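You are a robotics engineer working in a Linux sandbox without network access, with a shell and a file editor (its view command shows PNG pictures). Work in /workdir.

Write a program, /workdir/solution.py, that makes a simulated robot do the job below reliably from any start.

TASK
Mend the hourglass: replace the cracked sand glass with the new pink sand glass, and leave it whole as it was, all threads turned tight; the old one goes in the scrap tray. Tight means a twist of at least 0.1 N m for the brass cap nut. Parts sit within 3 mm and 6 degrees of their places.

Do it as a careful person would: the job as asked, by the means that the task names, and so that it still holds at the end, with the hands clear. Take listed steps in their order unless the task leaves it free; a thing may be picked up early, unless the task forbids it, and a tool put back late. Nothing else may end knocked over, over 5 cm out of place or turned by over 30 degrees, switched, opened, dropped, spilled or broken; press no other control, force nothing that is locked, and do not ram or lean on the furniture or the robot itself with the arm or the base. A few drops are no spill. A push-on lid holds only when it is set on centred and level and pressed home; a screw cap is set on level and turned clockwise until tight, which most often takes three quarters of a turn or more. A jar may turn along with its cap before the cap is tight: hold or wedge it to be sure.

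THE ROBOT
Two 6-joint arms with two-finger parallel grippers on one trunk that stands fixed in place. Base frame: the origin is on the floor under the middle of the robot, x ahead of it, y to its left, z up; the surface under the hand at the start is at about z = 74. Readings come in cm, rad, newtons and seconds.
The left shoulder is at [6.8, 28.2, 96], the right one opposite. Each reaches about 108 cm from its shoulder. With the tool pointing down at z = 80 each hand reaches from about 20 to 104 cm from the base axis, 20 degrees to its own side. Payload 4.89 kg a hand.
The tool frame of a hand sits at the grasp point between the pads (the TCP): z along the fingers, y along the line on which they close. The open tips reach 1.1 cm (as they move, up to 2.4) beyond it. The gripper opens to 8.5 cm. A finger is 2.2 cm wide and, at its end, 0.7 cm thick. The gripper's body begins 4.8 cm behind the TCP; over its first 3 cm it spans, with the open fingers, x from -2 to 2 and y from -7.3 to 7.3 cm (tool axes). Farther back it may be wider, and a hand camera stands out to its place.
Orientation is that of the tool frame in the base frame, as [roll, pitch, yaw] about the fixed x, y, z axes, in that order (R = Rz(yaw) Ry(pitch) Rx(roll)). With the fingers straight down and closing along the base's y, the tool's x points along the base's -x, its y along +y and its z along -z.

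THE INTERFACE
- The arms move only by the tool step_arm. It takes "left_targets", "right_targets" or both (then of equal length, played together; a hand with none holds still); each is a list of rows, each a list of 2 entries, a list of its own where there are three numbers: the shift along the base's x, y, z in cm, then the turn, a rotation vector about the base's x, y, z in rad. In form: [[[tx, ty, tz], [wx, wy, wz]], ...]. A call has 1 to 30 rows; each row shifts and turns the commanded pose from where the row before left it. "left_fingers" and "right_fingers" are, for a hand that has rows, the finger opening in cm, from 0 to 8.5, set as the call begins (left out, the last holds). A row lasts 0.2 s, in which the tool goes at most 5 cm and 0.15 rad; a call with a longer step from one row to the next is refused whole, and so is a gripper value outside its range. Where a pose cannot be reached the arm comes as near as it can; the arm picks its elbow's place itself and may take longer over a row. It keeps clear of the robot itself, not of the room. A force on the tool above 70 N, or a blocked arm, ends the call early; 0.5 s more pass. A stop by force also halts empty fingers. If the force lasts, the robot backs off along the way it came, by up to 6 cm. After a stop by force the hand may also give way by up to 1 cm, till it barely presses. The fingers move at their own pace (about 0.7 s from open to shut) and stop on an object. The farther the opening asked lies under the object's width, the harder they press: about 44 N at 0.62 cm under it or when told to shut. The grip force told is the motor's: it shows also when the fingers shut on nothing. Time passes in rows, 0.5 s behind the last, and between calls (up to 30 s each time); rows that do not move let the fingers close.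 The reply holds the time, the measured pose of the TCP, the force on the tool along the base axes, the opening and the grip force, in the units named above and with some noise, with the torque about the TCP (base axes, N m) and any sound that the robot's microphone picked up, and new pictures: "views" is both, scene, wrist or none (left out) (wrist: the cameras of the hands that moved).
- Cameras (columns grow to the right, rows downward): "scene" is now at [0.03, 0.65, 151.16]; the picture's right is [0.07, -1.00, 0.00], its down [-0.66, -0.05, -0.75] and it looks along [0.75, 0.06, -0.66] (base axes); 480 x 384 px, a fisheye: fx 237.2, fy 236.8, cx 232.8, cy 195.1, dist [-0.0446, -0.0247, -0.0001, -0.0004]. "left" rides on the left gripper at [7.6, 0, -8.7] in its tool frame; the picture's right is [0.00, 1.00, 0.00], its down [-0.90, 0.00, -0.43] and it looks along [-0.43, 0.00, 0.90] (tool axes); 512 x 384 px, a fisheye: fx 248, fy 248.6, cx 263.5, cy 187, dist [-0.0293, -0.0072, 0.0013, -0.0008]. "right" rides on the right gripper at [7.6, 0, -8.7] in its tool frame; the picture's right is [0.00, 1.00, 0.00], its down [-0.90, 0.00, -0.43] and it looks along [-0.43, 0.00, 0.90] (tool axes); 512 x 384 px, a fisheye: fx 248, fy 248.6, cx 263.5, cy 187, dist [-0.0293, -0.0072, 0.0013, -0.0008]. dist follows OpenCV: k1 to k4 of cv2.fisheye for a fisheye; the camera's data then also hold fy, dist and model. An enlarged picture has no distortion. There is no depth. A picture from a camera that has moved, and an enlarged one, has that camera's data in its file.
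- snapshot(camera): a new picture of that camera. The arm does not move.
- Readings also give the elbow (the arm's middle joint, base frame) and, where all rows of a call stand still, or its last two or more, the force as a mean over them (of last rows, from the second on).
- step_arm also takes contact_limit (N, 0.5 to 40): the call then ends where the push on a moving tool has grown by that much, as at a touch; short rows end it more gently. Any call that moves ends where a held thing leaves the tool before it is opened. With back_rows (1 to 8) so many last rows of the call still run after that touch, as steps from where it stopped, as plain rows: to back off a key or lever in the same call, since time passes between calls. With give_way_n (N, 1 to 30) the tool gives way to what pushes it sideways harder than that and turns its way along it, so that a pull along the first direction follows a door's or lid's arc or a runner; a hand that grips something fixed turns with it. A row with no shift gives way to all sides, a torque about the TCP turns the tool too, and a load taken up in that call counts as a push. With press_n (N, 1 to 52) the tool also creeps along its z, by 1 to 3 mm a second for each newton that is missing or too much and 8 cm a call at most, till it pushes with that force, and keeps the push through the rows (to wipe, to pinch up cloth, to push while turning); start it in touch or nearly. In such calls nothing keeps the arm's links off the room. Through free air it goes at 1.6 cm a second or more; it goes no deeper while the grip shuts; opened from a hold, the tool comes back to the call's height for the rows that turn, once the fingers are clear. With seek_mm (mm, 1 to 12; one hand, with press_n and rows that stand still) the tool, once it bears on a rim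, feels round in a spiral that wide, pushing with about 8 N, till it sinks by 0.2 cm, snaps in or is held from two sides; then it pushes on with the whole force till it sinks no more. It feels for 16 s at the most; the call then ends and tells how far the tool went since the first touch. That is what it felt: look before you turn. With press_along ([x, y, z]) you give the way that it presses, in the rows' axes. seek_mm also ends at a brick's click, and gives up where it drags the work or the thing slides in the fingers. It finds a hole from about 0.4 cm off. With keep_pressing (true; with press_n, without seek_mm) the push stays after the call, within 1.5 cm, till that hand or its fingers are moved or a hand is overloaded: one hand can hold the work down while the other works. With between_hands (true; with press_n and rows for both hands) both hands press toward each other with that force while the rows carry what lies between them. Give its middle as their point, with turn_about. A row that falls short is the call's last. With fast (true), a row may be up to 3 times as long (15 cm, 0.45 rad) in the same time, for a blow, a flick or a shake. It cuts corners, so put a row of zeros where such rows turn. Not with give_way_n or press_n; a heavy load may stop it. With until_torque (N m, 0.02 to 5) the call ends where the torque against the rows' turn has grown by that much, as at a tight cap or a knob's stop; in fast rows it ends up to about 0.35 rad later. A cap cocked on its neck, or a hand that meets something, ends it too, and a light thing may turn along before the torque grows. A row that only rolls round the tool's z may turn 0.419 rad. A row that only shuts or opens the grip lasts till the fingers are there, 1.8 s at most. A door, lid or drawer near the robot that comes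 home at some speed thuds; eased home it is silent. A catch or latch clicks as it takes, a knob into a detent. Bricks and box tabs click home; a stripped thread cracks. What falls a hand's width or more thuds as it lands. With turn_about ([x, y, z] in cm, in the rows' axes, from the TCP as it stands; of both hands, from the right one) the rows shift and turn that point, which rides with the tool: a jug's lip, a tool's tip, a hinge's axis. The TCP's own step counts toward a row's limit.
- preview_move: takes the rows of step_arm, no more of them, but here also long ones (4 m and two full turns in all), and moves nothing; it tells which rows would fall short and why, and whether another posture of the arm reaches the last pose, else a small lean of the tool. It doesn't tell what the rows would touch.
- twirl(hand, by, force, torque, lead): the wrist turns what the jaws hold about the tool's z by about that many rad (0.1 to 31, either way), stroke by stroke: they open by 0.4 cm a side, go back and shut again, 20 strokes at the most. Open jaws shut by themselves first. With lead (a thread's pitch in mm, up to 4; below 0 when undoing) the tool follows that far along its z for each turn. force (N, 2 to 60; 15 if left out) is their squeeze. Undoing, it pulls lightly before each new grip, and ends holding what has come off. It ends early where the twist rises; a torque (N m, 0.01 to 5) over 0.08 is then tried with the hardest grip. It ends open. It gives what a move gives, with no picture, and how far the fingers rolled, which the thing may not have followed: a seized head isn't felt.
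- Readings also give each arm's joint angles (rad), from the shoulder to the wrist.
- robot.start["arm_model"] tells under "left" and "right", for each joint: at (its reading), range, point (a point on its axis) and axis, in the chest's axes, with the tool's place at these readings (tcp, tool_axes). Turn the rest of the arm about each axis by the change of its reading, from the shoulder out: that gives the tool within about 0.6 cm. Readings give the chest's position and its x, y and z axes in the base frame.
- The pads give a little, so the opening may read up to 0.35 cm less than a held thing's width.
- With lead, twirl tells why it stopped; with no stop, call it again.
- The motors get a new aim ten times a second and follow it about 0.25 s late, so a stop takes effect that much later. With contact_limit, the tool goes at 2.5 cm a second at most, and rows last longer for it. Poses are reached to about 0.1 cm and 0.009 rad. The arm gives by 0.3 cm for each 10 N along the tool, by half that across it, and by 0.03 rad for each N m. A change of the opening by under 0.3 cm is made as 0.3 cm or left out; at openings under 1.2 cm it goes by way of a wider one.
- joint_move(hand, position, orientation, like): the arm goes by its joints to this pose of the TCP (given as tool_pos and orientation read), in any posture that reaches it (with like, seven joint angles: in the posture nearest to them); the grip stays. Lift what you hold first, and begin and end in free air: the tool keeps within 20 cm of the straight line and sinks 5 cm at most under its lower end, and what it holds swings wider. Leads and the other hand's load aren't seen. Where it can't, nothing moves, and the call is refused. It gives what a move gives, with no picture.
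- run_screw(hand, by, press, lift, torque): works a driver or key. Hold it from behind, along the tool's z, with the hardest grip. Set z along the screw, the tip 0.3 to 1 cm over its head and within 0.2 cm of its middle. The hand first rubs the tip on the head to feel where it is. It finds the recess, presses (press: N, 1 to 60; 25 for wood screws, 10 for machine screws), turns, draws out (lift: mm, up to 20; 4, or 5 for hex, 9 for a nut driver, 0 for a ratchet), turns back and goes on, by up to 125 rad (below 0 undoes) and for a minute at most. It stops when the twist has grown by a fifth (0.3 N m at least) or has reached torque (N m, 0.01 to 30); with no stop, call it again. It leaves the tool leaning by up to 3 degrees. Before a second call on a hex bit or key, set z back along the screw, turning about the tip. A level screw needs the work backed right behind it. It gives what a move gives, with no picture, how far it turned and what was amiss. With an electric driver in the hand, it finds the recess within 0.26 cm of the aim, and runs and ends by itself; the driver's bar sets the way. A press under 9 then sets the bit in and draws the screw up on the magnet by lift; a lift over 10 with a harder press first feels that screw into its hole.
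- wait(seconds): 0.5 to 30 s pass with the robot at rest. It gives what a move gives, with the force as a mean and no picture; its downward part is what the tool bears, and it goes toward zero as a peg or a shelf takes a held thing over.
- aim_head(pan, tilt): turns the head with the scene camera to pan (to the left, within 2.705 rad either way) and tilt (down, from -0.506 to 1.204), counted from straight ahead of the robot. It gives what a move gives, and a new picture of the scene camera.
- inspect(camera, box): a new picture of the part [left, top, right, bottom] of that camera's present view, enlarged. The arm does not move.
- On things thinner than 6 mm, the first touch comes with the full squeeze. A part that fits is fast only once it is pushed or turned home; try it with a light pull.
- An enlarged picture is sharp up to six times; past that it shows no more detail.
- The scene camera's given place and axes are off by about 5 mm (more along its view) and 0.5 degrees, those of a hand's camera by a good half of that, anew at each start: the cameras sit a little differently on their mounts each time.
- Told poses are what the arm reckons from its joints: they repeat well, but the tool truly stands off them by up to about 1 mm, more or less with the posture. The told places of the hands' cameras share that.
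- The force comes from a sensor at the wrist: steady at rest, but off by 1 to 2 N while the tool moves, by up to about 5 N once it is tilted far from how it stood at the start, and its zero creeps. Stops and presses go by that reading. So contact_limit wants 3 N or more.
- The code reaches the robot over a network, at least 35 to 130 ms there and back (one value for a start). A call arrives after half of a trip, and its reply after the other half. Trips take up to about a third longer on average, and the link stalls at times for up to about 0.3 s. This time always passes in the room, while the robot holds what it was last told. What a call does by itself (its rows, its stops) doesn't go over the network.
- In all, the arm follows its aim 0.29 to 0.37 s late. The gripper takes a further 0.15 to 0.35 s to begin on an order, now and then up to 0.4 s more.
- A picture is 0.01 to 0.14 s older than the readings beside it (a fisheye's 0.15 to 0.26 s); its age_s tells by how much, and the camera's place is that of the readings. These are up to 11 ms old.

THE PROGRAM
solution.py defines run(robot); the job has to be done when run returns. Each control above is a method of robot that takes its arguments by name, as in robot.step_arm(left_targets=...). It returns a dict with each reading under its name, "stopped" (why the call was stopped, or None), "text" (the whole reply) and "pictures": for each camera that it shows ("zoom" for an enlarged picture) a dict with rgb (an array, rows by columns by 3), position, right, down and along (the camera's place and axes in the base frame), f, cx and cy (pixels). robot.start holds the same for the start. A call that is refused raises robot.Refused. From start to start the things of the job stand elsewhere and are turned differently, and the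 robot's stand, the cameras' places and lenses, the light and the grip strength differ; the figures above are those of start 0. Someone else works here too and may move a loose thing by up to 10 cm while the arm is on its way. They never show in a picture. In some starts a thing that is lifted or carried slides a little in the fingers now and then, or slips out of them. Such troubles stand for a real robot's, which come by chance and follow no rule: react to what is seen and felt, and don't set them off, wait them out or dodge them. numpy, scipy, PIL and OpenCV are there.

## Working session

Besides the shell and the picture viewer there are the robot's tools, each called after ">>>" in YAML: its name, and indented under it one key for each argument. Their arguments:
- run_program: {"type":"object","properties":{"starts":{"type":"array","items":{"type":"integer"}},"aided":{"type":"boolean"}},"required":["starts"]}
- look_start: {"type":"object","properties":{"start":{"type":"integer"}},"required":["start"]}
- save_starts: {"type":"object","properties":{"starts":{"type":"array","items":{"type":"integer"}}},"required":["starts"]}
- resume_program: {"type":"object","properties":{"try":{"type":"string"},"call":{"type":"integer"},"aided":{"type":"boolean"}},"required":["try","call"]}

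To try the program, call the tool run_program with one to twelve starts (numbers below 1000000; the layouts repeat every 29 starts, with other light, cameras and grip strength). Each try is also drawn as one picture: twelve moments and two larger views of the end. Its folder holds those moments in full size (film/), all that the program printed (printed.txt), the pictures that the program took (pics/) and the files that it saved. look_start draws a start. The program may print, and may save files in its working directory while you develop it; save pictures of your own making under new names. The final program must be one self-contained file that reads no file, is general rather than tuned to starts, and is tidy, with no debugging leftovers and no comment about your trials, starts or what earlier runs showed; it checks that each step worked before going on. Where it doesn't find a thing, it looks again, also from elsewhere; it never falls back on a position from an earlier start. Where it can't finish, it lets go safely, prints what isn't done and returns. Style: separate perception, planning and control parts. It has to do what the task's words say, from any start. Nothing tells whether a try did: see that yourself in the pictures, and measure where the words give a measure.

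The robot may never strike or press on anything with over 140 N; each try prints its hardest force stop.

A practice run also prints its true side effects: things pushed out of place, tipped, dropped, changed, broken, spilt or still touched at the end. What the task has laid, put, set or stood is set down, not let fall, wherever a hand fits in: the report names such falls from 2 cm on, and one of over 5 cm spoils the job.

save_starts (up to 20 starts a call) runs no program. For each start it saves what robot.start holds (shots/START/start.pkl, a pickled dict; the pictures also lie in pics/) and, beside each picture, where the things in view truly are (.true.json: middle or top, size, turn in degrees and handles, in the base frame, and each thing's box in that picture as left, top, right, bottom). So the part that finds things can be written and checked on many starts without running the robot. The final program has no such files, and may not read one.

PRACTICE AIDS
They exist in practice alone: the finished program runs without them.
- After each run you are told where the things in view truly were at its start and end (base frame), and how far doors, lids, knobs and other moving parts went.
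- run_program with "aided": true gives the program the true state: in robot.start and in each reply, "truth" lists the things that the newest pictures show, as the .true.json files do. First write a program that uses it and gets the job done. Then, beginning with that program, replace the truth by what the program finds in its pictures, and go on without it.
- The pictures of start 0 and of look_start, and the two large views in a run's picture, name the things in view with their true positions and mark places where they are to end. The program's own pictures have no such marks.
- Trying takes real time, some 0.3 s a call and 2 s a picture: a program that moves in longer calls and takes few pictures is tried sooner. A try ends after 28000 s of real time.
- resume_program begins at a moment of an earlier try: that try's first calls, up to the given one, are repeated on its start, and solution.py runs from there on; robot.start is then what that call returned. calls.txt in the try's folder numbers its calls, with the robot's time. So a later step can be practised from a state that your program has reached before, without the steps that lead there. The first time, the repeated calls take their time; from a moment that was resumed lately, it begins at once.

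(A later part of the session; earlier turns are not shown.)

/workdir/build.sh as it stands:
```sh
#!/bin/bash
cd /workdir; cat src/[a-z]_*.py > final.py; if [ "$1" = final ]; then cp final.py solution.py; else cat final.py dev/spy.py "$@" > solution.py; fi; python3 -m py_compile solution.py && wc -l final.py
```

```bash
cd /workdir && ./build.sh && wc -l src/* && cat src/a_geometry.py src/b_shapes.py
```

```text
1608 final.py
   97 src/a_geometry.py
  105 src/b_shapes.py
  164 src/c_vision.py
  286 src/d_finding.py
  137 src/e_planning.py
  173 src/f_control.py
  329 src/g_skills.py
  317 src/h_job.py
 1608 total
"""Mends the hourglass: swaps its cracked sand glass for the pink one.

Lengths are in cm, angles in rad, places in the robot's base frame.
"""
from dataclasses import dataclass, field

import cv2
import numpy as np
from scipy.spatial.transform import Rotation

UP = np.array([0.0, 0.0, 1.0])
TURN = 2 * np.pi


class Trouble(Exception):
    """A step did not work."""


def turned(vector):
    return Rotation.from_rotvec(vector).as_matrix()


def turn_between(start, end):
    return Rotation.from_matrix(end @ start.T).as_rotvec()


def aligning(vector, goal):
    """The least turn that takes one unit vector to another."""
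    axis = np.cross(vector, goal)
    return turned(axis * np.arctan2(np.linalg.norm(axis), vector @ goal) / max(np.linalg.norm(axis), 1e-9))


def angle_between(vector, other):
    return np.arctan2(np.linalg.norm(np.cross(vector, other)), np.dot(vector, other))


def heading(angle):
    return np.array([np.cos(angle), np.sin(angle), 0.0])


def bearing(vector):
    return np.arctan2(vector[1], vector[0])


def wrapped(angle, period=TURN):
    return (angle + period / 2) % period - period / 2


def span(vector):
    """Length of the level part of a vector."""
    return np.hypot(vector[0], vector[1])


def at_height(point, z):
    return np.array([point[0], point[1], z])


def circle(centre, radius, count=12):
    return np.array([centre + radius * heading(k * TURN / count) for k in range(count)])


@dataclass
class Pose:
    """Place and axes (columns) of a body."""
    place: np.ndarray
    axes: np.ndarray = field(default_factory=lambda: np.eye(3))

    @staticmethod
    def upright(place, yaw=0.0):
        return Pose(np.array(place, float), turned(UP * yaw))

    @property
    def yaw(self):
        return bearing(self.axes[:, 0])

    @property
    def tilt(self):
        return angle_between(self.axes[:, 2], UP)

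    def out(self, points):
        return np.asarray(points) @ self.axes.T + self.place

    def into(self, points):
        return (np.asarray(points) - self.place) @ self.axes

    def __matmul__(self, other):
        return Pose(self.out(other.place), self.axes @ other.axes)

    def inverse(self):
        return Pose(-self.place @ self.axes, self.axes.T)

    def shifted(self, shift):
        return Pose(self.place + shift, self.axes)

    def nudged(self, change):
        """Shifted by change[:3] and turned about its own place by change[3:]."""
        return Pose(self.place + change[:3], turned(change[3:]) @ self.axes)


# ---------------------------------------------------------------------------
# Perception: shapes of the parts
# ---------------------------------------------------------------------------

POST_CIRCLE = 4.7
POSTS = [POST_CIRCLE * heading(k * TURN / 3) for k in range(3)]
GLASS_SEAT = 1.8        # heights over the foot of the frame
SHOULDER = 15.0
PLATE_TOP = 16.2
STUD_TOP = 17.0
KNOB_HEIGHT = 1.6       # over the top of the plate
PLATE_DEPTH = 1.9       # under the top of the plate, with the ring
NUT_HEIGHT = 2.0
GLASS_HEIGHT = 13.04
PITCH = 0.1
THREAD = 0.6            # a nut starts on its thread this high over its seat
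BOARD_THICKNESS = 0.7
TRAY_SIZE = np.array([12.0, 18.0])
TRAY_FLOOR, TRAY_RIM = 0.4, 3.0


class Lathe:
    """A solid of revolution, given by its profile of (radius, height) from the bottom up."""

    def __init__(self, name, profile, at=(0, 0, 0), creases=(), opaque=True, spacing=0.12):
        self.name, self.at = name, np.array(at, float)
        self.creases, self.opaque, self.spacing = creases, opaque, spacing
        self.profile = np.array([(0, profile[0][1]), *profile, (0, profile[-1][1])], float)
        step = np.diff(self.profile, axis=0)
        self.normals = np.c_[step[:, 1], -step[:, 0]] / np.linalg.norm(step, axis=1)[:, None]

    def moved(self, name, shift):
        return Lathe(name, self.profile[1:-1], self.at + shift, self.creases, self.opaque, self.spacing)

    def holds(self, points):
        local = points - self.at
        radii, heights = self.profile[1:-1].T
        radius = np.interp(local[..., 2], heights, radii, left=0, right=0)
        return np.hypot(local[..., 0], local[..., 1]) < radius - 0.03

    def edges(self, eye):
        """Points and tangents of the outline and the creases as seen from the eye."""
        eye = eye - self.at
        away, side = max(span(eye), 1e-6), bearing(eye)
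        radial, vertical = self.normals.T
        lead = vertical * (eye[2] - self.profile[:-1, 1]) - radial * self.profile[:-1, 0]
        points, tangents = [np.zeros((0, 3))], [np.zeros((0, 3))]
        for k in range(1, len(self.profile) - 1):
            radius, height = self.profile[k]
            angle = np.linspace(0, TURN, max(20, int(TURN * radius / self.spacing)), endpoint=False)
            below, above = (lead[j] + radial[j] * away * np.cos(angle - side) > 0 for j in (k - 1, k))
            convex = radial[k - 1] * vertical[k] > vertical[k - 1] * radial[k]
            angle = angle[(convex & (below != above)) | ((k - 1 in self.creases) & below & above)]
            points.append(np.c_[radius * np.cos(angle), radius * np.sin(angle), height + 0 * angle])
            tangents.append(np.c_[-np.sin(angle), np.cos(angle), 0 * angle])
        for k in np.flatnonzero(np.abs(lead) < np.abs(radial) * away):
            step = self.profile[k + 1] - self.profile[k]
            count = int(np.linalg.norm(step) / self.spacing)
            line = self.profile[k] + step * (np.arange(count)[:, None] + 0.5) / max(count, 1)
            for sign in (1, -1):
                plane = np.array([heading(side + sign * np.arccos(-lead[k] / (radial[k] * away))), UP])
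                points.append(line @ plane)
                tangents.append(np.tile(step @ plane / np.linalg.norm(step), (count, 1)))
        return np.vstack(points) + self.at, np.vstack(tangents)


def nut_shape():
    """A cap nut; its origin is the middle of its open end."""
    return [Lathe("nut", [(0.8, 0), (0.8, 0.35), (1.05, 0.63), (1.05, 1.72), (0.8, NUT_HEIGHT)],
                  creases=(4,), spacing=0.08)]


def plate_shape(holes=True):
    """The end plate; its origin is the middle of its top face."""
    shape = [Lathe("plate", [(5.74, -1.2), (5.98, -0.8), (5.98, -0.25), (5.83, 0)], spacing=0.2),
             Lathe("knob", [(0.8, 0), (1.04, 0.34), (1.04, 1.24), (0.83, KNOB_HEIGHT)], creases=(3,))]
    if holes:
        shape += [Lathe(f"hole{k}", [(0.39, -0.01), (0.39, 0)], post, creases=(1,), opaque=False, spacing=0.07)
                  for k, post in enumerate(POSTS)]
    return shape


def glass_shape(pink):
    """A sand glass; its origin is the middle of the end that holds the sand."""
    half = [(1.78, 0), (1.9, 0.12), (1.92, 0.72), (2.31, 1.52), (2.43, 2.5), (2.29, 3.72), (1.45, 5.08), (0.58, 6.0)]
    profile = half + [(0.35, GLASS_HEIGHT / 2)] + [(radius, GLASS_HEIGHT - z) for radius, z in half[::-1]]
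    radius, level = (2.27, 2.93) if pink else (1.98, 1.16)
    return [Lathe("glass", profile, opaque=False, spacing=0.15),
            Lathe("sand", [(radius, level - 0.01), (radius, level)], creases=(1,), opaque=False)]


def frame_shape(plate=False, nuts=()):
    """The frame with the parts that are on it; its origin is the middle of its foot."""
    shape = [Lathe("base", [(5.98, 0.22), (5.98, 1.05), (5.5, GLASS_SEAT)], spacing=0.35)]
    stud = [(0.285, PLATE_TOP if plate else SHOULDER), (0.285, STUD_TOP - 0.14), (0.2, STUD_TOP - 0.02)]
    for k, post in enumerate(POSTS):
        shape.append(Lathe(f"post{k}", [(0.44, GLASS_SEAT), (0.44, 14.1)], post, spacing=0.5))
        shape.append(Lathe(f"shoulder{k}", [(0.44, 14.1), (0.635, 14.5), (0.635, SHOULDER)], post, spacing=0.1))
        shape.append(nut_shape()[0].moved(f"nut{k}", post + UP * PLATE_TOP) if k in nuts else
                     Lathe(f"stud{k}", stud, post, creases=(2,), spacing=0.06))
    if plate:
        shape += [lathe.moved(lathe.name, UP * PLATE_TOP) for lathe in plate_shape(holes=False)]
    return shape
```

```bash
cd /workdir && cat src/c_vision.py
```

```text
# ---------------------------------------------------------------------------
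# Perception: pictures, and fitting shapes to their edges
# ---------------------------------------------------------------------------

SIGHT_STEPS = np.r_[np.arange(0.1, 2.5, 0.15), np.arange(2.5, 22, 0.5)]


def camera_pose(picture):
    return Pose(np.array(picture["position"], float),
                np.array([picture["right"], picture["down"], picture["along"]], float).T)


class View:
    """An enlarged (pinhole) picture. A view from a hand knows where its fingers are."""

    def __init__(self, picture, mount_error, doubt, tool=None, opening=0.0):
        self.rgb = np.asarray(picture["rgb"])[..., :3].astype(np.float32)
        self.told = camera_pose(picture)
        self.focal, self.centre = picture["f"], np.array([picture["cx"], picture["cy"]])
        self.size = np.array(self.rgb.shape[1::-1])
        self.mount_error, self.tool, self.opening = mount_error, tool, opening
        self.doubt = doubt      # how far off the camera's height may be
        self.blockers = []
        smooth = cv2.GaussianBlur(self.rgb, (0, 0), 0.9)
        self.slopes = [cv2.Sobel(smooth, -1, *order, scale=1 / 8) for order in ((1, 0), (0, 1))]
        self.grain = max(0.5, np.percentile(np.linalg.norm(self.slopes[0], axis=2), 40))

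    def camera(self, change=0.0):
        return self.told @ Pose(np.zeros(3)).nudged(self.mount_error + change)

    def project(self, points, change=0.0):
        local = self.camera(change).into(points)
        return self.centre + self.focal * local[..., :2] / np.maximum(local[..., 2:], 0.1)

    def on_level(self, pixels, z):
        """Where the rays through these pixels meet the level plane at height z."""
        camera = self.camera()
        flat = (np.asarray(pixels, float) - self.centre) / self.focal
        rays = np.concatenate([flat, np.ones_like(flat[..., :1])], axis=-1) @ camera.axes.T
        return camera.place + rays * (z - camera.place[2]) / np.minimum(rays[..., 2:], -1e-3)

    def scale(self, point):
        """Pixels to a cm at this point."""
        return self.focal / self.camera().into(point)[2]

    def shows(self, points, bodies=()):
        """Which points are in the picture and not behind the fingers or the (shape, pose) bodies."""
        pixels = self.project(points)
        free = np.all((pixels > 3) & (pixels < self.size - 4), axis=-1)
        rays = self.camera().place - points
        lengths = np.linalg.norm(rays, axis=1)[:, None]
        path = points[:, None] + (rays / lengths)[:, None] * np.minimum(SIGHT_STEPS, lengths)[..., None]
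        for shape, pose in [*bodies, *self.blockers]:
            local = pose.into(path)
            for lathe in shape:
                if lathe.opaque:
                    free &= ~lathe.holds(local).any(axis=1)
        if self.tool is not None:
            x, y, z = np.moveaxis(self.tool.into(path), -1, 0)
            x, y = np.abs(x), np.abs(y) - self.opening / 2
            tips = (x < 1.25) & (y > -0.12) & (y < 1.6) & (z < 2.5 - 0.1 * max(0, self.opening - 3))
            links = (x < 2.1) & (y > -0.12) & (y < 0.8 - z * 1.2) & (z < 0)
            palm = (x < 2.1) & (y < 4) & (z < -4.6)
            free &= ~(tips | links | palm).any(axis=1)
        return free

    @staticmethod
    def sample(image, pixels):
        grid = np.asarray(pixels, np.float32)
        flat = grid.reshape(len(grid), -1, 2)
        values = cv2.remap(image, flat, None, cv2.INTER_LINEAR, borderMode=cv2.BORDER_CONSTANT)
        return values.reshape(grid.shape[:-1] + image.shape[2:])

    def contrast(self, pixels, normals):
        """How clearly an edge runs through these pixels across these normals."""
        along_x, along_y = (self.sample(slope, pixels) for slope in self.slopes)
        across = np.linalg.norm(along_x * normals[..., :1] + along_y * normals[..., 1:], axis=-1)
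        lengthwise = np.linalg.norm(along_y * normals[..., :1] - along_x * normals[..., 1:], axis=-1)
        return np.maximum(across - lengthwise, 0)

    def belief(self, contrast):
        return contrast ** 2 / (contrast ** 2 + (2.0 + 3 * self.grain) ** 2)


class Trace:
    """The edges that a shape at a pose should show in a view."""

    def __init__(self, view, shape, pose):
        self.view = view
        found = [lathe.edges(pose.into(view.camera().place)) for lathe in shape]
        points, tangents = (np.vstack(column) for column in zip(*found))
        names = np.concatenate([[lathe.name] * len(edge[0]) for lathe, edge in zip(shape, found)])
        shown = view.shows(pose.out(points), [(shape, pose)])
        self.points, self.names = points[shown], names[shown]
        self.pixels = view.project(pose.out(self.points))
        ahead = view.project(pose.out(self.points + 0.01 * tangents[shown])) - self.pixels
        self.normals = ahead[:, ::-1] * [1, -1] / np.maximum(np.linalg.norm(ahead, axis=1), 1e-9)[:, None]

    def probe(self, reach):
        """Finds the picture's edges within this many pixels across each expected one."""
        steps = np.arange(-reach - 1, reach + 1.1, 0.5)
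        normals = self.normals[:, None]
        contrast = self.view.contrast(self.pixels[:, None] + normals * steps[:, None], normals)
        before, here, after = contrast[:, :-2], contrast[:, 1:-1], contrast[:, 2:]
        peak = (here > before) & (here >= after)
        self.offsets = steps[1:-1] + 0.25 * peak * (after - before) / np.maximum(2 * here - before - after, 1e-6)
        self.beliefs = peak * self.view.belief(here)
        self.strengths = peak * np.sqrt(here)

    def across(self, pose, change=0.0):
        return np.sum((self.view.project(pose.out(self.points), change) - self.pixels) * self.normals, axis=1)

    def match(self, across, slack):
        """Distance to the likeliest edge of each point, and the weight that it deserves."""
        gaps = self.offsets - across[:, None]
        nearness = 1 / (1 + (gaps / slack) ** 2) ** 2
        best = np.arange(len(gaps)), np.argmax(self.strengths * nearness, axis=1)
        return gaps[best], (self.beliefs * nearness)[best]


@dataclass
class Fit:
    pose: Pose
    support: dict       # for each piece of the shape: the share of its edges that was found
    score: float
    points: int         # how many points of its edges were in sight
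    mount_change: np.ndarray


def fit_shape(views, shape, pose, freedom, reach=0.3, mount_freedom=np.zeros(6)):
    """Refines a pose, and on request the camera's mount, until the shape lies on the views' edges.

    freedom tells how far each of the three shifts and three turns may plausibly go.
    """
    freedom = np.r_[freedom, mount_freedom]
    free = np.flatnonzero(freedom)
    state, traces, weights = np.zeros(12), [], []
    widest = max(3.0, reach * views[0].scale(pose.place))
    for slack in np.geomspace(widest * 0.7, 1.2, 4):
        current = pose.nudged(state[:6])
        traces = [trace for trace in (Trace(view, shape, current) for view in views) if len(trace.points)]
        if not traces:
            return Fit(pose, {}, 0.0, 0, np.zeros(6))

        def across(state):
            return [trace.across(pose.nudged(state[:6]), state[6:]) for trace in traces]

        for trace, offset in zip(traces, across(state)):
            trace.probe(int(2.5 * slack + np.abs(offset).max()))
        here = np.concatenate(across(state))
        slopes = np.array([np.concatenate(across(state + 1e-3 * freedom * np.eye(12)[k])) - here
                           for k in free]).T / 1e-3
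        for _ in range(8):
            gaps, weights = (np.concatenate(column) for column in zip(
                *(trace.match(offset, slack) for trace, offset in zip(traces, across(state)))))
            weighted = slopes.T * weights / (3 * slack) ** 2
            step = np.linalg.solve(weighted @ slopes + np.eye(len(free)),
                                   weighted @ gaps - state[free] / freedom[free])
            state[free] += step * freedom[free]
    names = np.concatenate([trace.names for trace in traces])
    support = {name: weights[names == name].mean() for name in set(names)}
    return Fit(pose.nudged(state[:6]), support, weights.mean(), len(weights), state[6:])
```

```bash
cd /workdir && cat src/d_finding.py
```

```text
# ---------------------------------------------------------------------------
# Perception: finding the parts
# ---------------------------------------------------------------------------

LOOSE = np.array([0.5, 0.5, 0.5, 0.1, 0.1, 0.15])
MOUNTED, STANDING, HELD, ASTRAY = "mounted", "standing", "held", "astray"


@dataclass(eq=False)
class Part:
    """A thing of the job: how it looks, where it belongs in the frame, and where it was last seen."""
    name: str
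    shape: list
    state: str
    seat: np.ndarray = None
    tint: tuple = None      # colour of a patch on it, the patch's height, its least and greatest area
    foot: float = 0.0       # height over its origin of what it stands on
    pose: Pose = field(default_factory=lambda: Pose(np.zeros(3)))

    @property
    def heights(self):
        ends = [lathe.at[2] + lathe.profile[k, 1] for lathe in self.shape for k in (0, -1)]
        return self.foot, max(ends)

    @property
    def radius(self):
        return max(span(lathe.at) + lathe.profile[:, 0].max() for lathe in self.shape)

    @property
    def round_pieces(self):
        return [lathe for lathe in self.shape if span(lathe.at) == 0]

    @property
    def is_round(self):
        return len(self.round_pieces) == len(self.shape)

    def stand_at(self, pose, levels=None):
        """Takes over a pose, set upright on the nearest of some levels or on its own."""
        heights = [self.pose.place[2]] if levels is None else np.array(levels) - self.foot
        self.pose = Pose.upright(at_height(pose.place, min(heights, key=lambda z: abs(z - pose.place[2]))), pose.yaw)

    def hull(self, pose):
        """Points round its two ends."""
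        return pose.out(np.vstack([circle(UP * z, self.radius) for z in self.heights]))


def tinted(view, tint):
    """Mask of the pixels of a colour, judged against the white of the table."""
    rgb = cv2.GaussianBlur(view.rgb, (0, 0), 1.0) + 1
    high, low = rgb.max(axis=2), rgb.min(axis=2)
    pale = (high - low < 0.2 * high) & (high > 100) & (high < 252)
    rgb /= np.median(rgb[pale], axis=0) if pale.mean() > 0.02 else 180
    red, green, blue = np.moveaxis(rgb, 2, 0)
    return {"table": (rgb.min(axis=2) > 0.88 * rgb.max(axis=2)) & (green > 0.5),
            "brass": (red > 1.05 * green) & (red < 1.65 * green) & (green > 1.45 * blue) & (red > 0.25),
            "pink": (red > 1.3 * green) & (blue > 1.06 * green) & (red > 1.15 * blue),
            "red": (red > 1.3 * green) & (blue < 1.15 * green) & (blue > 0.8 * green) & (red > 0.4)}[tint]


def ground_plan(view, tint, centre, radius, step):
    """Points of the level plane round a centre, and which of them show a colour."""
    ticks = np.arange(-radius, radius, step)
    points = centre + np.stack([*np.meshgrid(ticks, ticks), np.zeros((len(ticks),) * 2)], axis=-1)
    return points, (view.sample(tinted(view, tint).astype(np.float32), view.project(points)) > 0.5).astype(np.uint8)


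def patches(view, tint, centre, radius, step=0.2):
    """Pose, area and (short, long) sides of each patch of a colour on the level of centre, nearest first."""
    points, mask = ground_plan(view, tint, centre, radius, step)
    mask = cv2.morphologyEx(mask, cv2.MORPH_CLOSE, np.ones((3, 3), np.uint8))
    found = []
    for outline in cv2.findContours(mask, cv2.RETR_EXTERNAL, cv2.CHAIN_APPROX_SIMPLE)[0]:
        middle, sides, angle = cv2.minAreaRect(outline)
        pose = Pose.upright(points[0, 0] + step * np.r_[middle, 0], np.radians(angle + 90 * (sides[0] > sides[1])))
        found.append((pose, cv2.contourArea(cv2.convexHull(outline)) * step ** 2, np.sort(sides) * step))
    return sorted(found, key=lambda patch: span(patch[0].place - centre))


class EdgeMaps:
    """Edges of a view by their direction, spread out so that a coarse grid of poses cannot miss them."""

    def __init__(self, view, spread):
        self.view = view
        angles = np.arange(8) * np.pi / 8
        along_x, along_y = view.slopes
        across = np.array([np.linalg.norm(along_x * np.cos(a) + along_y * np.sin(a), axis=2) for a in angles])
        beliefs = view.belief(0.6 * np.maximum(across - np.roll(across, 4, axis=0), 0))
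        beliefs *= across > 0.9 * across.max(axis=0)
        disc = cv2.getStructuringElement(cv2.MORPH_ELLIPSE, (2 * spread + 1,) * 2)
        self.maps = np.array([cv2.GaussianBlur(cv2.dilate(layer.astype(np.float32), disc), (0, 0), spread / 2)
                              for layer in beliefs])

    def scores(self, shape, pose, shifts):
        trace = Trace(self.view, shape, pose)
        some = slice(None, None, len(trace.points) // 150 + 1)
        normals = trace.normals[some]
        layers = np.round(np.arctan2(normals[:, 1], normals[:, 0]) * 8 / np.pi).astype(int) % 8
        pixels = np.round(self.view.project(pose.out(trace.points[some]) + shifts[:, None])).astype(int)
        inside = np.all((pixels >= 0) & (pixels < self.view.size), axis=-1)
        pixels *= inside[..., None]
        return (self.maps[layers, pixels[..., 1], pixels[..., 0]] * inside).sum(axis=1) / (len(layers) + 15)


def scan(view, part, pose, radius, count):
    """The likeliest few upright poses of a part within a radius of this one."""
    top = pose.place + UP * part.heights[1]
    step = max(radius / 50, 2.5 / view.scale(top))
    maps = EdgeMaps(view, int(0.6 * step * view.scale(top)) + 1)
    ticks = np.arange(-int(radius / step), int(radius / step) + 1) * step
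    shifts = np.array([(x, y, 0) for x in ticks for y in ticks if np.hypot(x, y) <= radius])
    tile = 0.25 * np.linalg.norm(top - view.camera().place)
    tiles = np.round(shifts / tile) * tile
    scores = np.zeros(len(shifts))
    for middle in np.unique(tiles, axis=0):
        own = np.all(tiles == middle, axis=1)
        scores[own] = maps.scores(part.round_pieces, pose.shifted(middle), shifts[own] - middle)
    poses = []
    for _ in range(count):
        best = shifts[np.argmax(scores)]
        scores[np.linalg.norm(shifts - best, axis=1) < 4 * step] = 0
        yaws = [0.0] if part.is_round else np.radians(np.arange(-60, 60, 3))
        turns = [Pose.upright(pose.place + best, pose.yaw + yaw) for yaw in yaws]
        poses.append(max(turns, key=lambda turn: maps.scores(part.shape, turn, np.zeros((1, 3)))[0]))
    return poses, step


def confirmed(fit, part):
    """Whether a fit shows the part: its outline, and most of what is in sight at its three posts."""
    at_posts = sorted(share for name, share in fit.support.items() if name[:-1] in ("nut", "stud", "hole")) or [0.0]
    return fit.score > 0.33 and fit.points > 50 and (part.is_round or at_posts[len(at_posts) // 2] > 0.2)


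def best_of(fits, part):
    return max((fit for fit in fits if fit and confirmed(fit, part)), key=lambda fit: fit.score, default=None)


def standing(view):
    """How far the fit of a thing that stands on a known level may shift and turn."""
    return np.array([1.0, 1.0, view.doubt, 0.002, 0.002, 0.1])


def track(view, part):
    """The part's fit if it still stands about where it did."""
    return best_of([fit_shape([view], part.shape, part.pose, standing(view), 0.35 + view.doubt)], part)


def spot(view, part, centre, radius, levels, taken=(), freedom=None):
    """The best fit of the part on one of these levels within a radius of centre, but not at a place that is taken."""
    freedom = standing(view) if freedom is None else freedom
    fits = []
    for level in levels:
        start = Pose.upright(at_height(centre, level - part.foot), part.pose.yaw)
        areas = [(start, radius, 3)]
        if part.tint and radius > 2.5:
            tint, height, least, most = part.tint
            areas = [(Pose.upright(patch.place - UP * height), 1.5, 1)
                     for patch, area, _ in patches(view, tint, start.place + UP * height, radius + 2)
                     if least < area < most][:5]
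        for area in areas:
            poses, step = scan(view, part, *area)
            fits += [fit_shape([view], part.shape, pose, freedom, 1.5 * step + freedom[2]) for pose in poses]
    return best_of([fit for fit in fits if all(span(fit.pose.place - place) > 1.5 for place in taken)], part)


def fit_loose(view, part, pivot):
    """The fit of a part that may have shifted from its pose, or swung about the place and y axis of a pivot."""
    fit = best_of([fit_shape([view], part.shape, part.pose, LOOSE, reach) for reach in (0.25, 0.7)], part)
    if fit and fit.score > 0.45:
        return fit
    local = pivot.inverse() @ part.pose
    starts = [pivot.nudged(np.r_[-UP * slide, pivot.axes[:, 1] * swing]) @ local
              for slide in (0.0, 0.6, 1.2) for swing in (0.0, -0.15, 0.15, -0.35, 0.35)]
    return best_of([fit_shape([view], part.shape, start, LOOSE, 0.5) for start in starts] + [fit], part)


def nut_height(view, nut, seat):
    """How high a nut is over its seat, or None if it is not on its stud."""
    freedom = np.array([0.04, 0.04, 0.3, 0.01, 0.01, 0.0])
    fit = best_of([fit_shape([view], nut.shape, seat.shifted(UP * raised), freedom, 0.2)
                   for raised in np.linspace(0, THREAD, 3)], nut)
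    return fit and fit.pose.place[2] - seat.place[2]


def spot_tray(view, centre, radius):
    """Pose of the red scrap tray, whose foot is on the level of centre."""
    found = patches(view, "red", centre + UP * (TRAY_RIM - 0.7), radius, 0.3)
    trays = [(np.abs(sides - TRAY_SIZE).max(), pose) for pose, _, sides in found]
    misfit, pose = min(trays, key=lambda tray: tray[0], default=(np.inf, None))
    return Pose(at_height(pose.place, centre[2]), pose.axes) if misfit < 4.0 else None


def bare_table(view, centre, radius):
    """Points on the level of the table, and how far inside (below zero: outside) its bare top each is."""
    step = 0.5
    points, mask = ground_plan(view, "table", centre, radius, step)
    mask = cv2.morphologyEx(cv2.medianBlur(mask, 3), cv2.MORPH_OPEN, np.ones((9, 9), np.uint8))
    mask[[0, -1]] = mask[:, [0, -1]] = 0
    inside, outside = (cv2.distanceTransform(side, cv2.DIST_L2, 5) for side in (mask, 1 - mask))
    return points.reshape(-1, 3), step * (inside - outside).ravel()


def calibrate(views, part, mount_freedom):
    """Corrects the mount error that these views of a standing part share. Returns whether they then agree."""
    mount_error, level = views[0].mount_error, part.pose.place[2]
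    singles = [spot(view, part, part.pose.place, 7 * mount_freedom[0], [level + part.foot]) for view in views]
    pairs = [(view, fit) for view, fit in zip(views, singles) if fit]
    if len(pairs) < max(2, len(views) - 1):
        return False
    system = np.vstack([np.c_[np.eye(3)[:, :2], -view.camera().axes * mount_freedom[:3]] for view, _ in pairs]
                       + [np.c_[np.zeros((3, 2)), 0.03 * np.eye(3)]])
    seen = np.concatenate([fit.pose.place - UP * level for _, fit in pairs] + [np.zeros(3)])
    solution = np.linalg.lstsq(system, seen, rcond=None)[0]
    before, pose = mount_error.copy(), Pose.upright([*solution[:2], level], pairs[0][1].pose.yaw)
    mount_error[:3] += solution[2:] * mount_freedom[:3]
    for reach in (0.25, 0.1):
        fit = fit_shape(views, part.shape, pose, np.array([1.0, 1.0, 0.01, 0.002, 0.002, 0.1]), reach, mount_freedom)
        mount_error += fit.mount_change
        pose = fit.pose
    if fit.score < 0.8 * np.mean([single.score for _, single in pairs]):
        mount_error[:] = before
        return False
    part.stand_at(pose)
    return True


class Scene:
    """What is known of the things on the table."""

    def __init__(self, table_level):
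        self.table_level = table_level
        self.table = self.tray = None
        self.frame = Part("hourglass", [], STANDING)
        self.plate = Part("end plate", plate_shape(), MOUNTED, UP * PLATE_TOP, foot=-PLATE_DEPTH)
        self.nuts = [Part("cap nut", nut_shape(), MOUNTED, post + UP * PLATE_TOP, ("brass", 1.2, 1.0, 12.0))
                     for post in POSTS]
        self.old_glass = Part("cracked glass", glass_shape(pink=False), MOUNTED, UP * GLASS_SEAT)
        self.new_glass = Part("pink glass", glass_shape(pink=True), STANDING, UP * GLASS_SEAT, ("pink", 2.5, 5.0, 45.0))
        self.note(self.frame, STANDING)

    @property
    def board_level(self):
        return self.table_level + BOARD_THICKNESS

    def levels(self, place=None):
        """The levels on which a thing may stand, anywhere or at a place."""
        if place is None:
            return [self.table_level, self.board_level]
        if self.in_tray(place):
            return [self.board_level + TRAY_FLOOR]
        points, bare = self.table
        inside = bare[np.argmin(np.linalg.norm(points - place, axis=1))]
        return [self.table_level] * int(inside > -2.0) + [self.board_level] * int(inside < 2.0)

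    def set_table_level(self, level):
        shift, self.table_level = UP * (level - self.table_level), level
        self.tray = self.tray.shifted(shift)
        for part in self.standing():
            part.pose = part.pose.shifted(shift)

    def note(self, part, state):
        part.state = state
        self.frame.shape = frame_shape(self.plate.state == MOUNTED,
                                       [k for k, nut in enumerate(self.nuts) if nut.state == MOUNTED])

    def standing(self, but=None):
        return [part for part in (self.frame, self.plate, *self.nuts, self.old_glass, self.new_glass)
                if part.state == STANDING and part is not but]

    def places(self, but):
        return [part.pose.place for part in self.standing(but)]

    def seat(self, part, frame=None):
        return (frame or self.frame.pose) @ Pose(part.seat)

    def in_tray(self, place):
        return np.all(np.abs(self.tray.into(place)[:2]) < TRAY_SIZE / 2 - 1.0)

    def obstacles(self, margin, but=None):
        """Middle, radius and top of upright cylinders that hold the standing parts and the tray's walls."""
        found = [(part.pose.place, part.radius, part.hull(part.pose)[:, 2].max()) for part in self.standing(but)]
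        for way in circle(np.zeros(3), 1.0, 40):
            wall = self.tray.out(way / np.abs(way[:2] / (TRAY_SIZE / 2)).max())
            found.append((wall, 1.2, wall[2] + TRAY_RIM))
        return [(middle, radius + margin, top + min(margin, 0.6)) for middle, radius, top in found]
```

```bash
cd /workdir && cat src/e_planning.py src/f_control.py
```

```text
# ---------------------------------------------------------------------------
# Planning
# ---------------------------------------------------------------------------

FINGERS_DOWN = np.diag([-1.0, 1.0, -1.0])
FINGER_REACH = 2.42     # of the nearly shut fingers, beyond the TCP
FINGER_HALF_WIDTH = 1.1
OPEN = 8.5


@dataclass
class Grip:
    """How a part is held."""
    height: float       # of the pads' hold over the part's origin
    beyond: float       # how far that point lies beyond the TCP
    open: float         # opening on the way in and out
    shut: float         # opening asked for to hold it
    width: float        # opening that it then reads
    stand_off: float    # from how far over the grasp the part is looked at
    lean: float = 0.0   # of the hand against the part's axis, to fit it in the frame
    play: float = 0.07  # how far the hand may be off that lean


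GLASS_GRIP = Grip(9.76, 1.1, 5.9, 4.2, 4.75, 7.0, np.radians(17.5))
GRIPS = {"cap nut": Grip(1.17, 1.58, 3.2, 1.7, 2.05, 4.5),
         "end plate": Grip(0.8, 1.8, 3.6, 1.4, 2.0, 5.5, play=0.45),
         "hourglass": Grip(PLATE_TOP + 0.8, 1.8, 3.6, 0.0, 2.0, 5.5),
         "cracked glass": GLASS_GRIP,
         "pink glass": GLASS_GRIP}


def pointing(yaw=0.0, lean=0.0):
    """Tool axes with the fingers down, leaning so that they point towards the heading yaw."""
    return turned(UP * yaw) @ turned([0, -lean, 0]) @ FINGERS_DOWN


def levelled(axes):
    return aligning(axes[:, 2], -UP) @ axes


def grasp(part, axes, pose=None):
    """Tool pose that takes a part. A leaning hand takes it higher, so that the fingertips reach no lower."""
    grip, pose = GRIPS[part.name], pose or part.pose
    height = grip.height + FINGER_HALF_WIDTH * np.sin(angle_between(-axes[:, 2], pose.axes[:, 2]))
    return Pose(pose.out(UP * height) - axes[:, 2] * grip.beyond, axes)


def grasp_choices(part, pose, outward, obstacles):
    """Grasps of a standing part in which the hand is clear of the obstacles, the handiest first."""
    grip = GRIPS[part.name]
    hull = hand_hull(grip.open)
    choices = [(side, lean) for side in np.arange(-4, 5) * 0.55 for lean in np.arange(0, 0.7 - grip.lean, 0.1)]
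    for side, lean in sorted(choices, key=lambda choice: abs(choice[0]) + 12 * choice[1]):
        goal = grasp(part, pointing(outward + side, grip.lean + lean), pose)
        if is_clear(goal.out(hull), obstacles):
            yield goal


def axes_in_frame(part, frame, outward):
    """Tool axes for a part in the frame. For a glass, leaning over one post keeps the finger links off the others."""
    lean = GRIPS[part.name].lean
    return pointing(outward + wrapped(frame.yaw + np.pi - outward, TURN / 3) if lean else outward, lean)


def is_fit_for_frame(part, hold):
    """Whether a part that is held like this can be put into the frame."""
    grip = GRIPS[part.name]
    ideal = grasp(part, pointing(0.0, grip.lean), Pose(np.zeros(3))).inverse()
    point = UP * grip.height
    return (angle_between(hold.axes[:, 2], ideal.axes[:, 2]) < grip.play
            and np.linalg.norm(hold.out(point) - ideal.out(point)) < 0.9)


def setting(hold, place, axes, yaw=None):
    """Tool pose, near these axes, that stands the held part upright at a place (and turned to a yaw)."""
    axes = aligning(axes @ hold.axes[:, 2], UP) @ axes
    if yaw is not None:
        axes = turned(UP * wrapped(yaw - bearing(axes @ hold.axes[:, 0]))) @ axes
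    return Pose(place - axes @ hold.place, axes)


def hand_hull(opening):
    """Points on the outside of fingers, gripper, camera and wrist, in the tool frame."""
    tips, links = opening / 2 + 1.0, 4.6 + 0.32 * opening
    depths, widths, lengths = zip((-22.0, 12.0, 12.0), (-17.0, 5.0, 5.0), (-12.0, 4.5, 4.5), (-8.0, 3.0, links),
                                  (-3.5, 2.0, links), (-1.5, 2.0, (tips + links) / 2 + 0.5), (0.0, 1.1, tips + 0.5),
                                  (FINGER_REACH, 1.1, tips))
    points = [(a * np.interp(z, depths, widths), b * np.interp(z, depths, lengths), z)
              for z in np.linspace(depths[0], depths[-1], 17) for a in (-1, 0, 1) for b in (-1, -0.5, 0, 0.5, 1)]
    points += [(x, y, z) for x in (5.0, 7.6, 10.2) for y in (-2.6, 0.0, 2.6) for z in (-7.0, -12.0)]
    return np.array(points)


def is_clear(points, obstacles):
    for middle, radius, top in obstacles:
        low = points[points[:, 2] < top]
        if np.any(np.linalg.norm((low - middle)[:, :2], axis=1) < radius):
            return False
    return True


def crossing(points, start, goal, floor, obstacles):
    """The lowest ends, over two poses and not under floor, of a straight way that takes these tool points clear."""
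    turn = turn_between(start.axes, goal.axes)
    shares = np.linspace(0, 1, int(span(goal.place - start.place) + 8 * np.linalg.norm(turn)) + 2)
    while True:
        first, last = (Pose(at_height(pose.place, max(pose.place[2], floor)), pose.axes) for pose in (start, goal))
        swept = [first.nudged(share * np.r_[last.place - first.place, turn]).out(points) for share in shares]
        if is_clear(np.vstack(swept), obstacles):
            return first, last
        floor = max(floor, min(start.place[2], goal.place[2])) + 1.0


def free_spot(table, wish, room, taken, within):
    """The point of the bare table nearest to a wish with this much room, outside some discs and inside others."""
    points, bare = table
    good = bare >= room
    for middle, radius in taken:
        good &= np.linalg.norm((points - middle)[:, :2], axis=1) >= radius
    for middle, radius in within:
        good &= np.linalg.norm((points - middle)[:, :2], axis=1) <= radius
    if not good.any():
        raise Trouble("there is no free spot on the table")
    return points[good][np.argmin(np.linalg.norm((points[good] - wish)[:, :2], axis=1))]


def clear_of(place, middle, distance):
    """The point nearest to a place that keeps a distance from a middle."""
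    return place + heading(bearing(place - middle)) * max(distance - span(place - middle), 0.0)


def tray_spots(tray, root):
    """Places on the tray's floor, from near its middle to its corner next to an arm's root."""
    corner = np.r_[np.sign(tray.into(root)[:2]) * (TRAY_SIZE / 2 - 3.8), 0.0]
    return [tray.out(share * corner + UP * TRAY_FLOOR) for share in (0.3, 0.65, 1.0)]


# ---------------------------------------------------------------------------
# Control: the robot's head and hands
# ---------------------------------------------------------------------------

STILL = [[0.0, 0.0, 0.0], [0.0, 0.0, 0.0]]


class Link:
    """Passes calls to the robot and keeps its newest readings."""

    def __init__(self, robot):
        self.robot, self.readings, self.at_rest = robot, dict(robot.start), True

    def call(self, control, **arguments):
        try:
            reply = getattr(self.robot, control)(**arguments)
        except self.robot.Refused as refusal:
            raise Trouble(f"the robot refused {control}: {refusal}") from refusal
        if control != "preview_move":
            self.readings.update(reply)
            self.at_rest = control not in ("step_arm", "aim_head")
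        return reply

    def enlarge(self, camera, lens, pose, points):
        """An enlarged picture of the part of a fisheye camera's view that holds these points."""
        if not self.at_rest:
            self.call("wait", seconds=0.5)
        local = pose.into(points)
        off_axis = np.maximum(np.linalg.norm(local[:, :2], axis=1), 1e-6)
        angle = np.minimum(np.arctan2(off_axis, local[:, 2]), 0.9)
        angle *= np.polyval([*lens.get("dist", [])[::-1], 1], angle ** 2)
        pixels = [lens["cx"], lens["cy"]] + lens["f"] * local[:, :2] * (angle / off_axis)[:, None]
        size = np.array(np.shape(lens["rgb"])[1::-1]) - 1
        half = np.clip(np.ptp(pixels, axis=0).max() / 2 + 8, 45, size.min() / 2)
        middle = np.clip((pixels.min(axis=0) + pixels.max(axis=0)) / 2, half, size - half)
        box = [int(value) for value in (*(middle - half), *(middle + half))]
        return self.call("inspect", camera=camera, box=box)["pictures"]["zoom"]


class Head:
    def __init__(self, link):
        self.link, self.lens = link, link.readings["pictures"]["scene"]

    def look(self, centre, radius):
        """Turns to a point and returns a view of the level disc round it."""
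        sight = centre - camera_pose(self.lens).place
        self.lens = self.link.call("aim_head", pan=float(bearing(sight)),
                                   tilt=float(np.arctan2(-sight[2], span(sight))))["pictures"]["scene"]
        picture = self.link.enlarge("scene", self.lens, camera_pose(self.lens), circle(centre, radius))
        return View(picture, np.zeros(6), 0.8)


class Hand:
    def __init__(self, link, name):
        self.link, self.name = link, name
        self.lens = link.readings["pictures"][name]
        self.mount = self.pose.inverse() @ camera_pose(self.lens)
        self.mount_error, self.calibrated = np.zeros(6), False
        model = link.readings["arm_model"][name]
        self.root = np.array(model["point"][0]) + link.readings["chest position"]
        self.wrist_sense = np.sign(np.dot(model["axis"][-1], self.pose.axes[:, 2]))
        self.part, self.hold = None, None       # what it carries, and that part's pose in the tool frame

    def reading(self, what):
        return self.link.readings[f"{self.name}_{what}"]

    @property
    def pose(self):
        return Pose(np.array(self.reading("tool_pos"), float),
                    Rotation.from_euler("xyz", self.reading("orientation")).as_matrix())

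    @property
    def opening(self):
        return self.reading("grip_width")

    @property
    def roll(self):
        """Angle of the wrist, clockwise from the middle of its range."""
        return self.wrist_sense * self.reading("joint angles")[-1]

    @property
    def twist(self):
        """Torque with which the fingers, at rest, turn something clockwise."""
        return self.reading("moment")[2]

    def felt_twist(self):
        self.link.call("wait", seconds=0.5)
        return self.twist

    def outward(self, point):
        return bearing(point - self.root)

    def look(self, points):
        picture = self.link.enlarge(self.name, self.lens, self.pose @ self.mount, points)
        self.check_grip()
        return View(picture, self.mount_error, 0.04 if self.calibrated else 0.4,
                    camera_pose(picture) @ self.mount.inverse(), self.opening)

    def reaches(self, goal, spare=1.5):
        shift = goal.place + spare * heading(self.outward(goal.place)) - self.pose.place
        row = [shift.tolist(), turn_between(self.pose.axes, goal.axes).tolist()]
        return "fall short" not in self.link.call("preview_move", **{f"{self.name}_targets": [row]})["text"]

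    def first_in_reach(self, goals):
        for goal in goals:
            if self.reaches(goal):
                return goal
        raise Trouble(f"a place is out of the {self.name} arm's reach")

    def drawn_in(self, goal):
        """The pose itself if it is in reach, else one that is nearer to the arm's root."""
        poses = (goal.shifted(-back * heading(self.outward(goal.place))) for back in np.arange(0, 21, 3))
        return next((pose for pose in poses if span(pose.place - self.root) < 72 or self.reaches(pose, 0.5)), goal)

    def is_gripping(self, part):
        return abs(self.opening - GRIPS[part.name].width) < 0.6 and self.reading("grip_force") > 3

    def check_grip(self):
        if self.part and not self.is_gripping(self.part):
            part, self.part = self.part, None
            part.pose, part.state = self.pose @ self.hold, ASTRAY
            raise Trouble(f"the {part.name} has left the fingers")

    def play(self, rows, fingers=None, **limits):
        """Runs rows. Returns whether one of the limits ended them; any other stop is trouble."""
        for first in range(0, len(rows), 30):
            arguments = {f"{self.name}_targets": np.array(rows[first:first + 30], float).tolist(), **limits}
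            if fingers is not None:
                arguments[f"{self.name}_fingers"] = float(fingers)
            stop = self.link.call("step_arm", **arguments)["stopped"]
            self.check_grip()
            if stop and limits and ("changed by" in stop or "torque grew" in stop):
                return True
            if stop:
                raise Trouble(f"the {self.name} arm was stopped ({stop})")
        return False

    def set_fingers(self, opening):
        self.play([STILL], opening)

    def go(self, goal, pace=3.0, fingers=None, touch=None):
        """Goes straight to a pose, pace cm in a row. Returns whether it met a force of touch on the way."""
        shift, turn = goal.place - self.pose.place, turn_between(self.pose.axes, goal.axes)
        count = int(max(np.linalg.norm(shift) / pace, np.linalg.norm(turn) / 0.14)) + 1
        limits = {"contact_limit": touch} if touch else {}
        return self.play([[shift / count, turn / count]] * count, fingers, **limits)

    def rise(self, height, pace=1.0, touch=None):
        return self.go(self.pose.shifted(UP * height), pace, touch=touch)

    def settle(self, goal, point=np.zeros(3), within=0.06):
        """Corrects the pose until a point of the tool frame is where the goal puts it."""
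        for _ in range(3):
            if span(goal.out(point) - self.pose.out(point)) < within and abs(goal.place[2] - self.pose.place[2]) < 0.15:
                break
            self.go(goal, 0.5)

    def swing(self, angle, rise=0.0, pace=0.41, about=None, **limits):
        """Turns clockwise, seen from above, about the vertical through the TCP or another point."""
        count = int(abs(angle) / (pace if about is None else min(pace, 0.14))) + 1
        arm = np.zeros(3) if about is None else self.pose.place - about
        path = np.array([turned(-UP * angle * k / count) @ arm for k in range(count + 1)])
        return self.play([[step + UP * rise / count, -UP * angle / count] for step in np.diff(path, axis=0)], **limits)

    def wind(self, roll):
        """Rolls the wrist to this angle."""
        axis, angle = self.pose.axes[:, 2], roll - self.roll
        if angle_between(axis, -UP) < 0.02:
            axis = -UP
        count = int(abs(angle) / 0.41) + 1
        self.play([[np.zeros(3), axis * angle / count]] * count)
```

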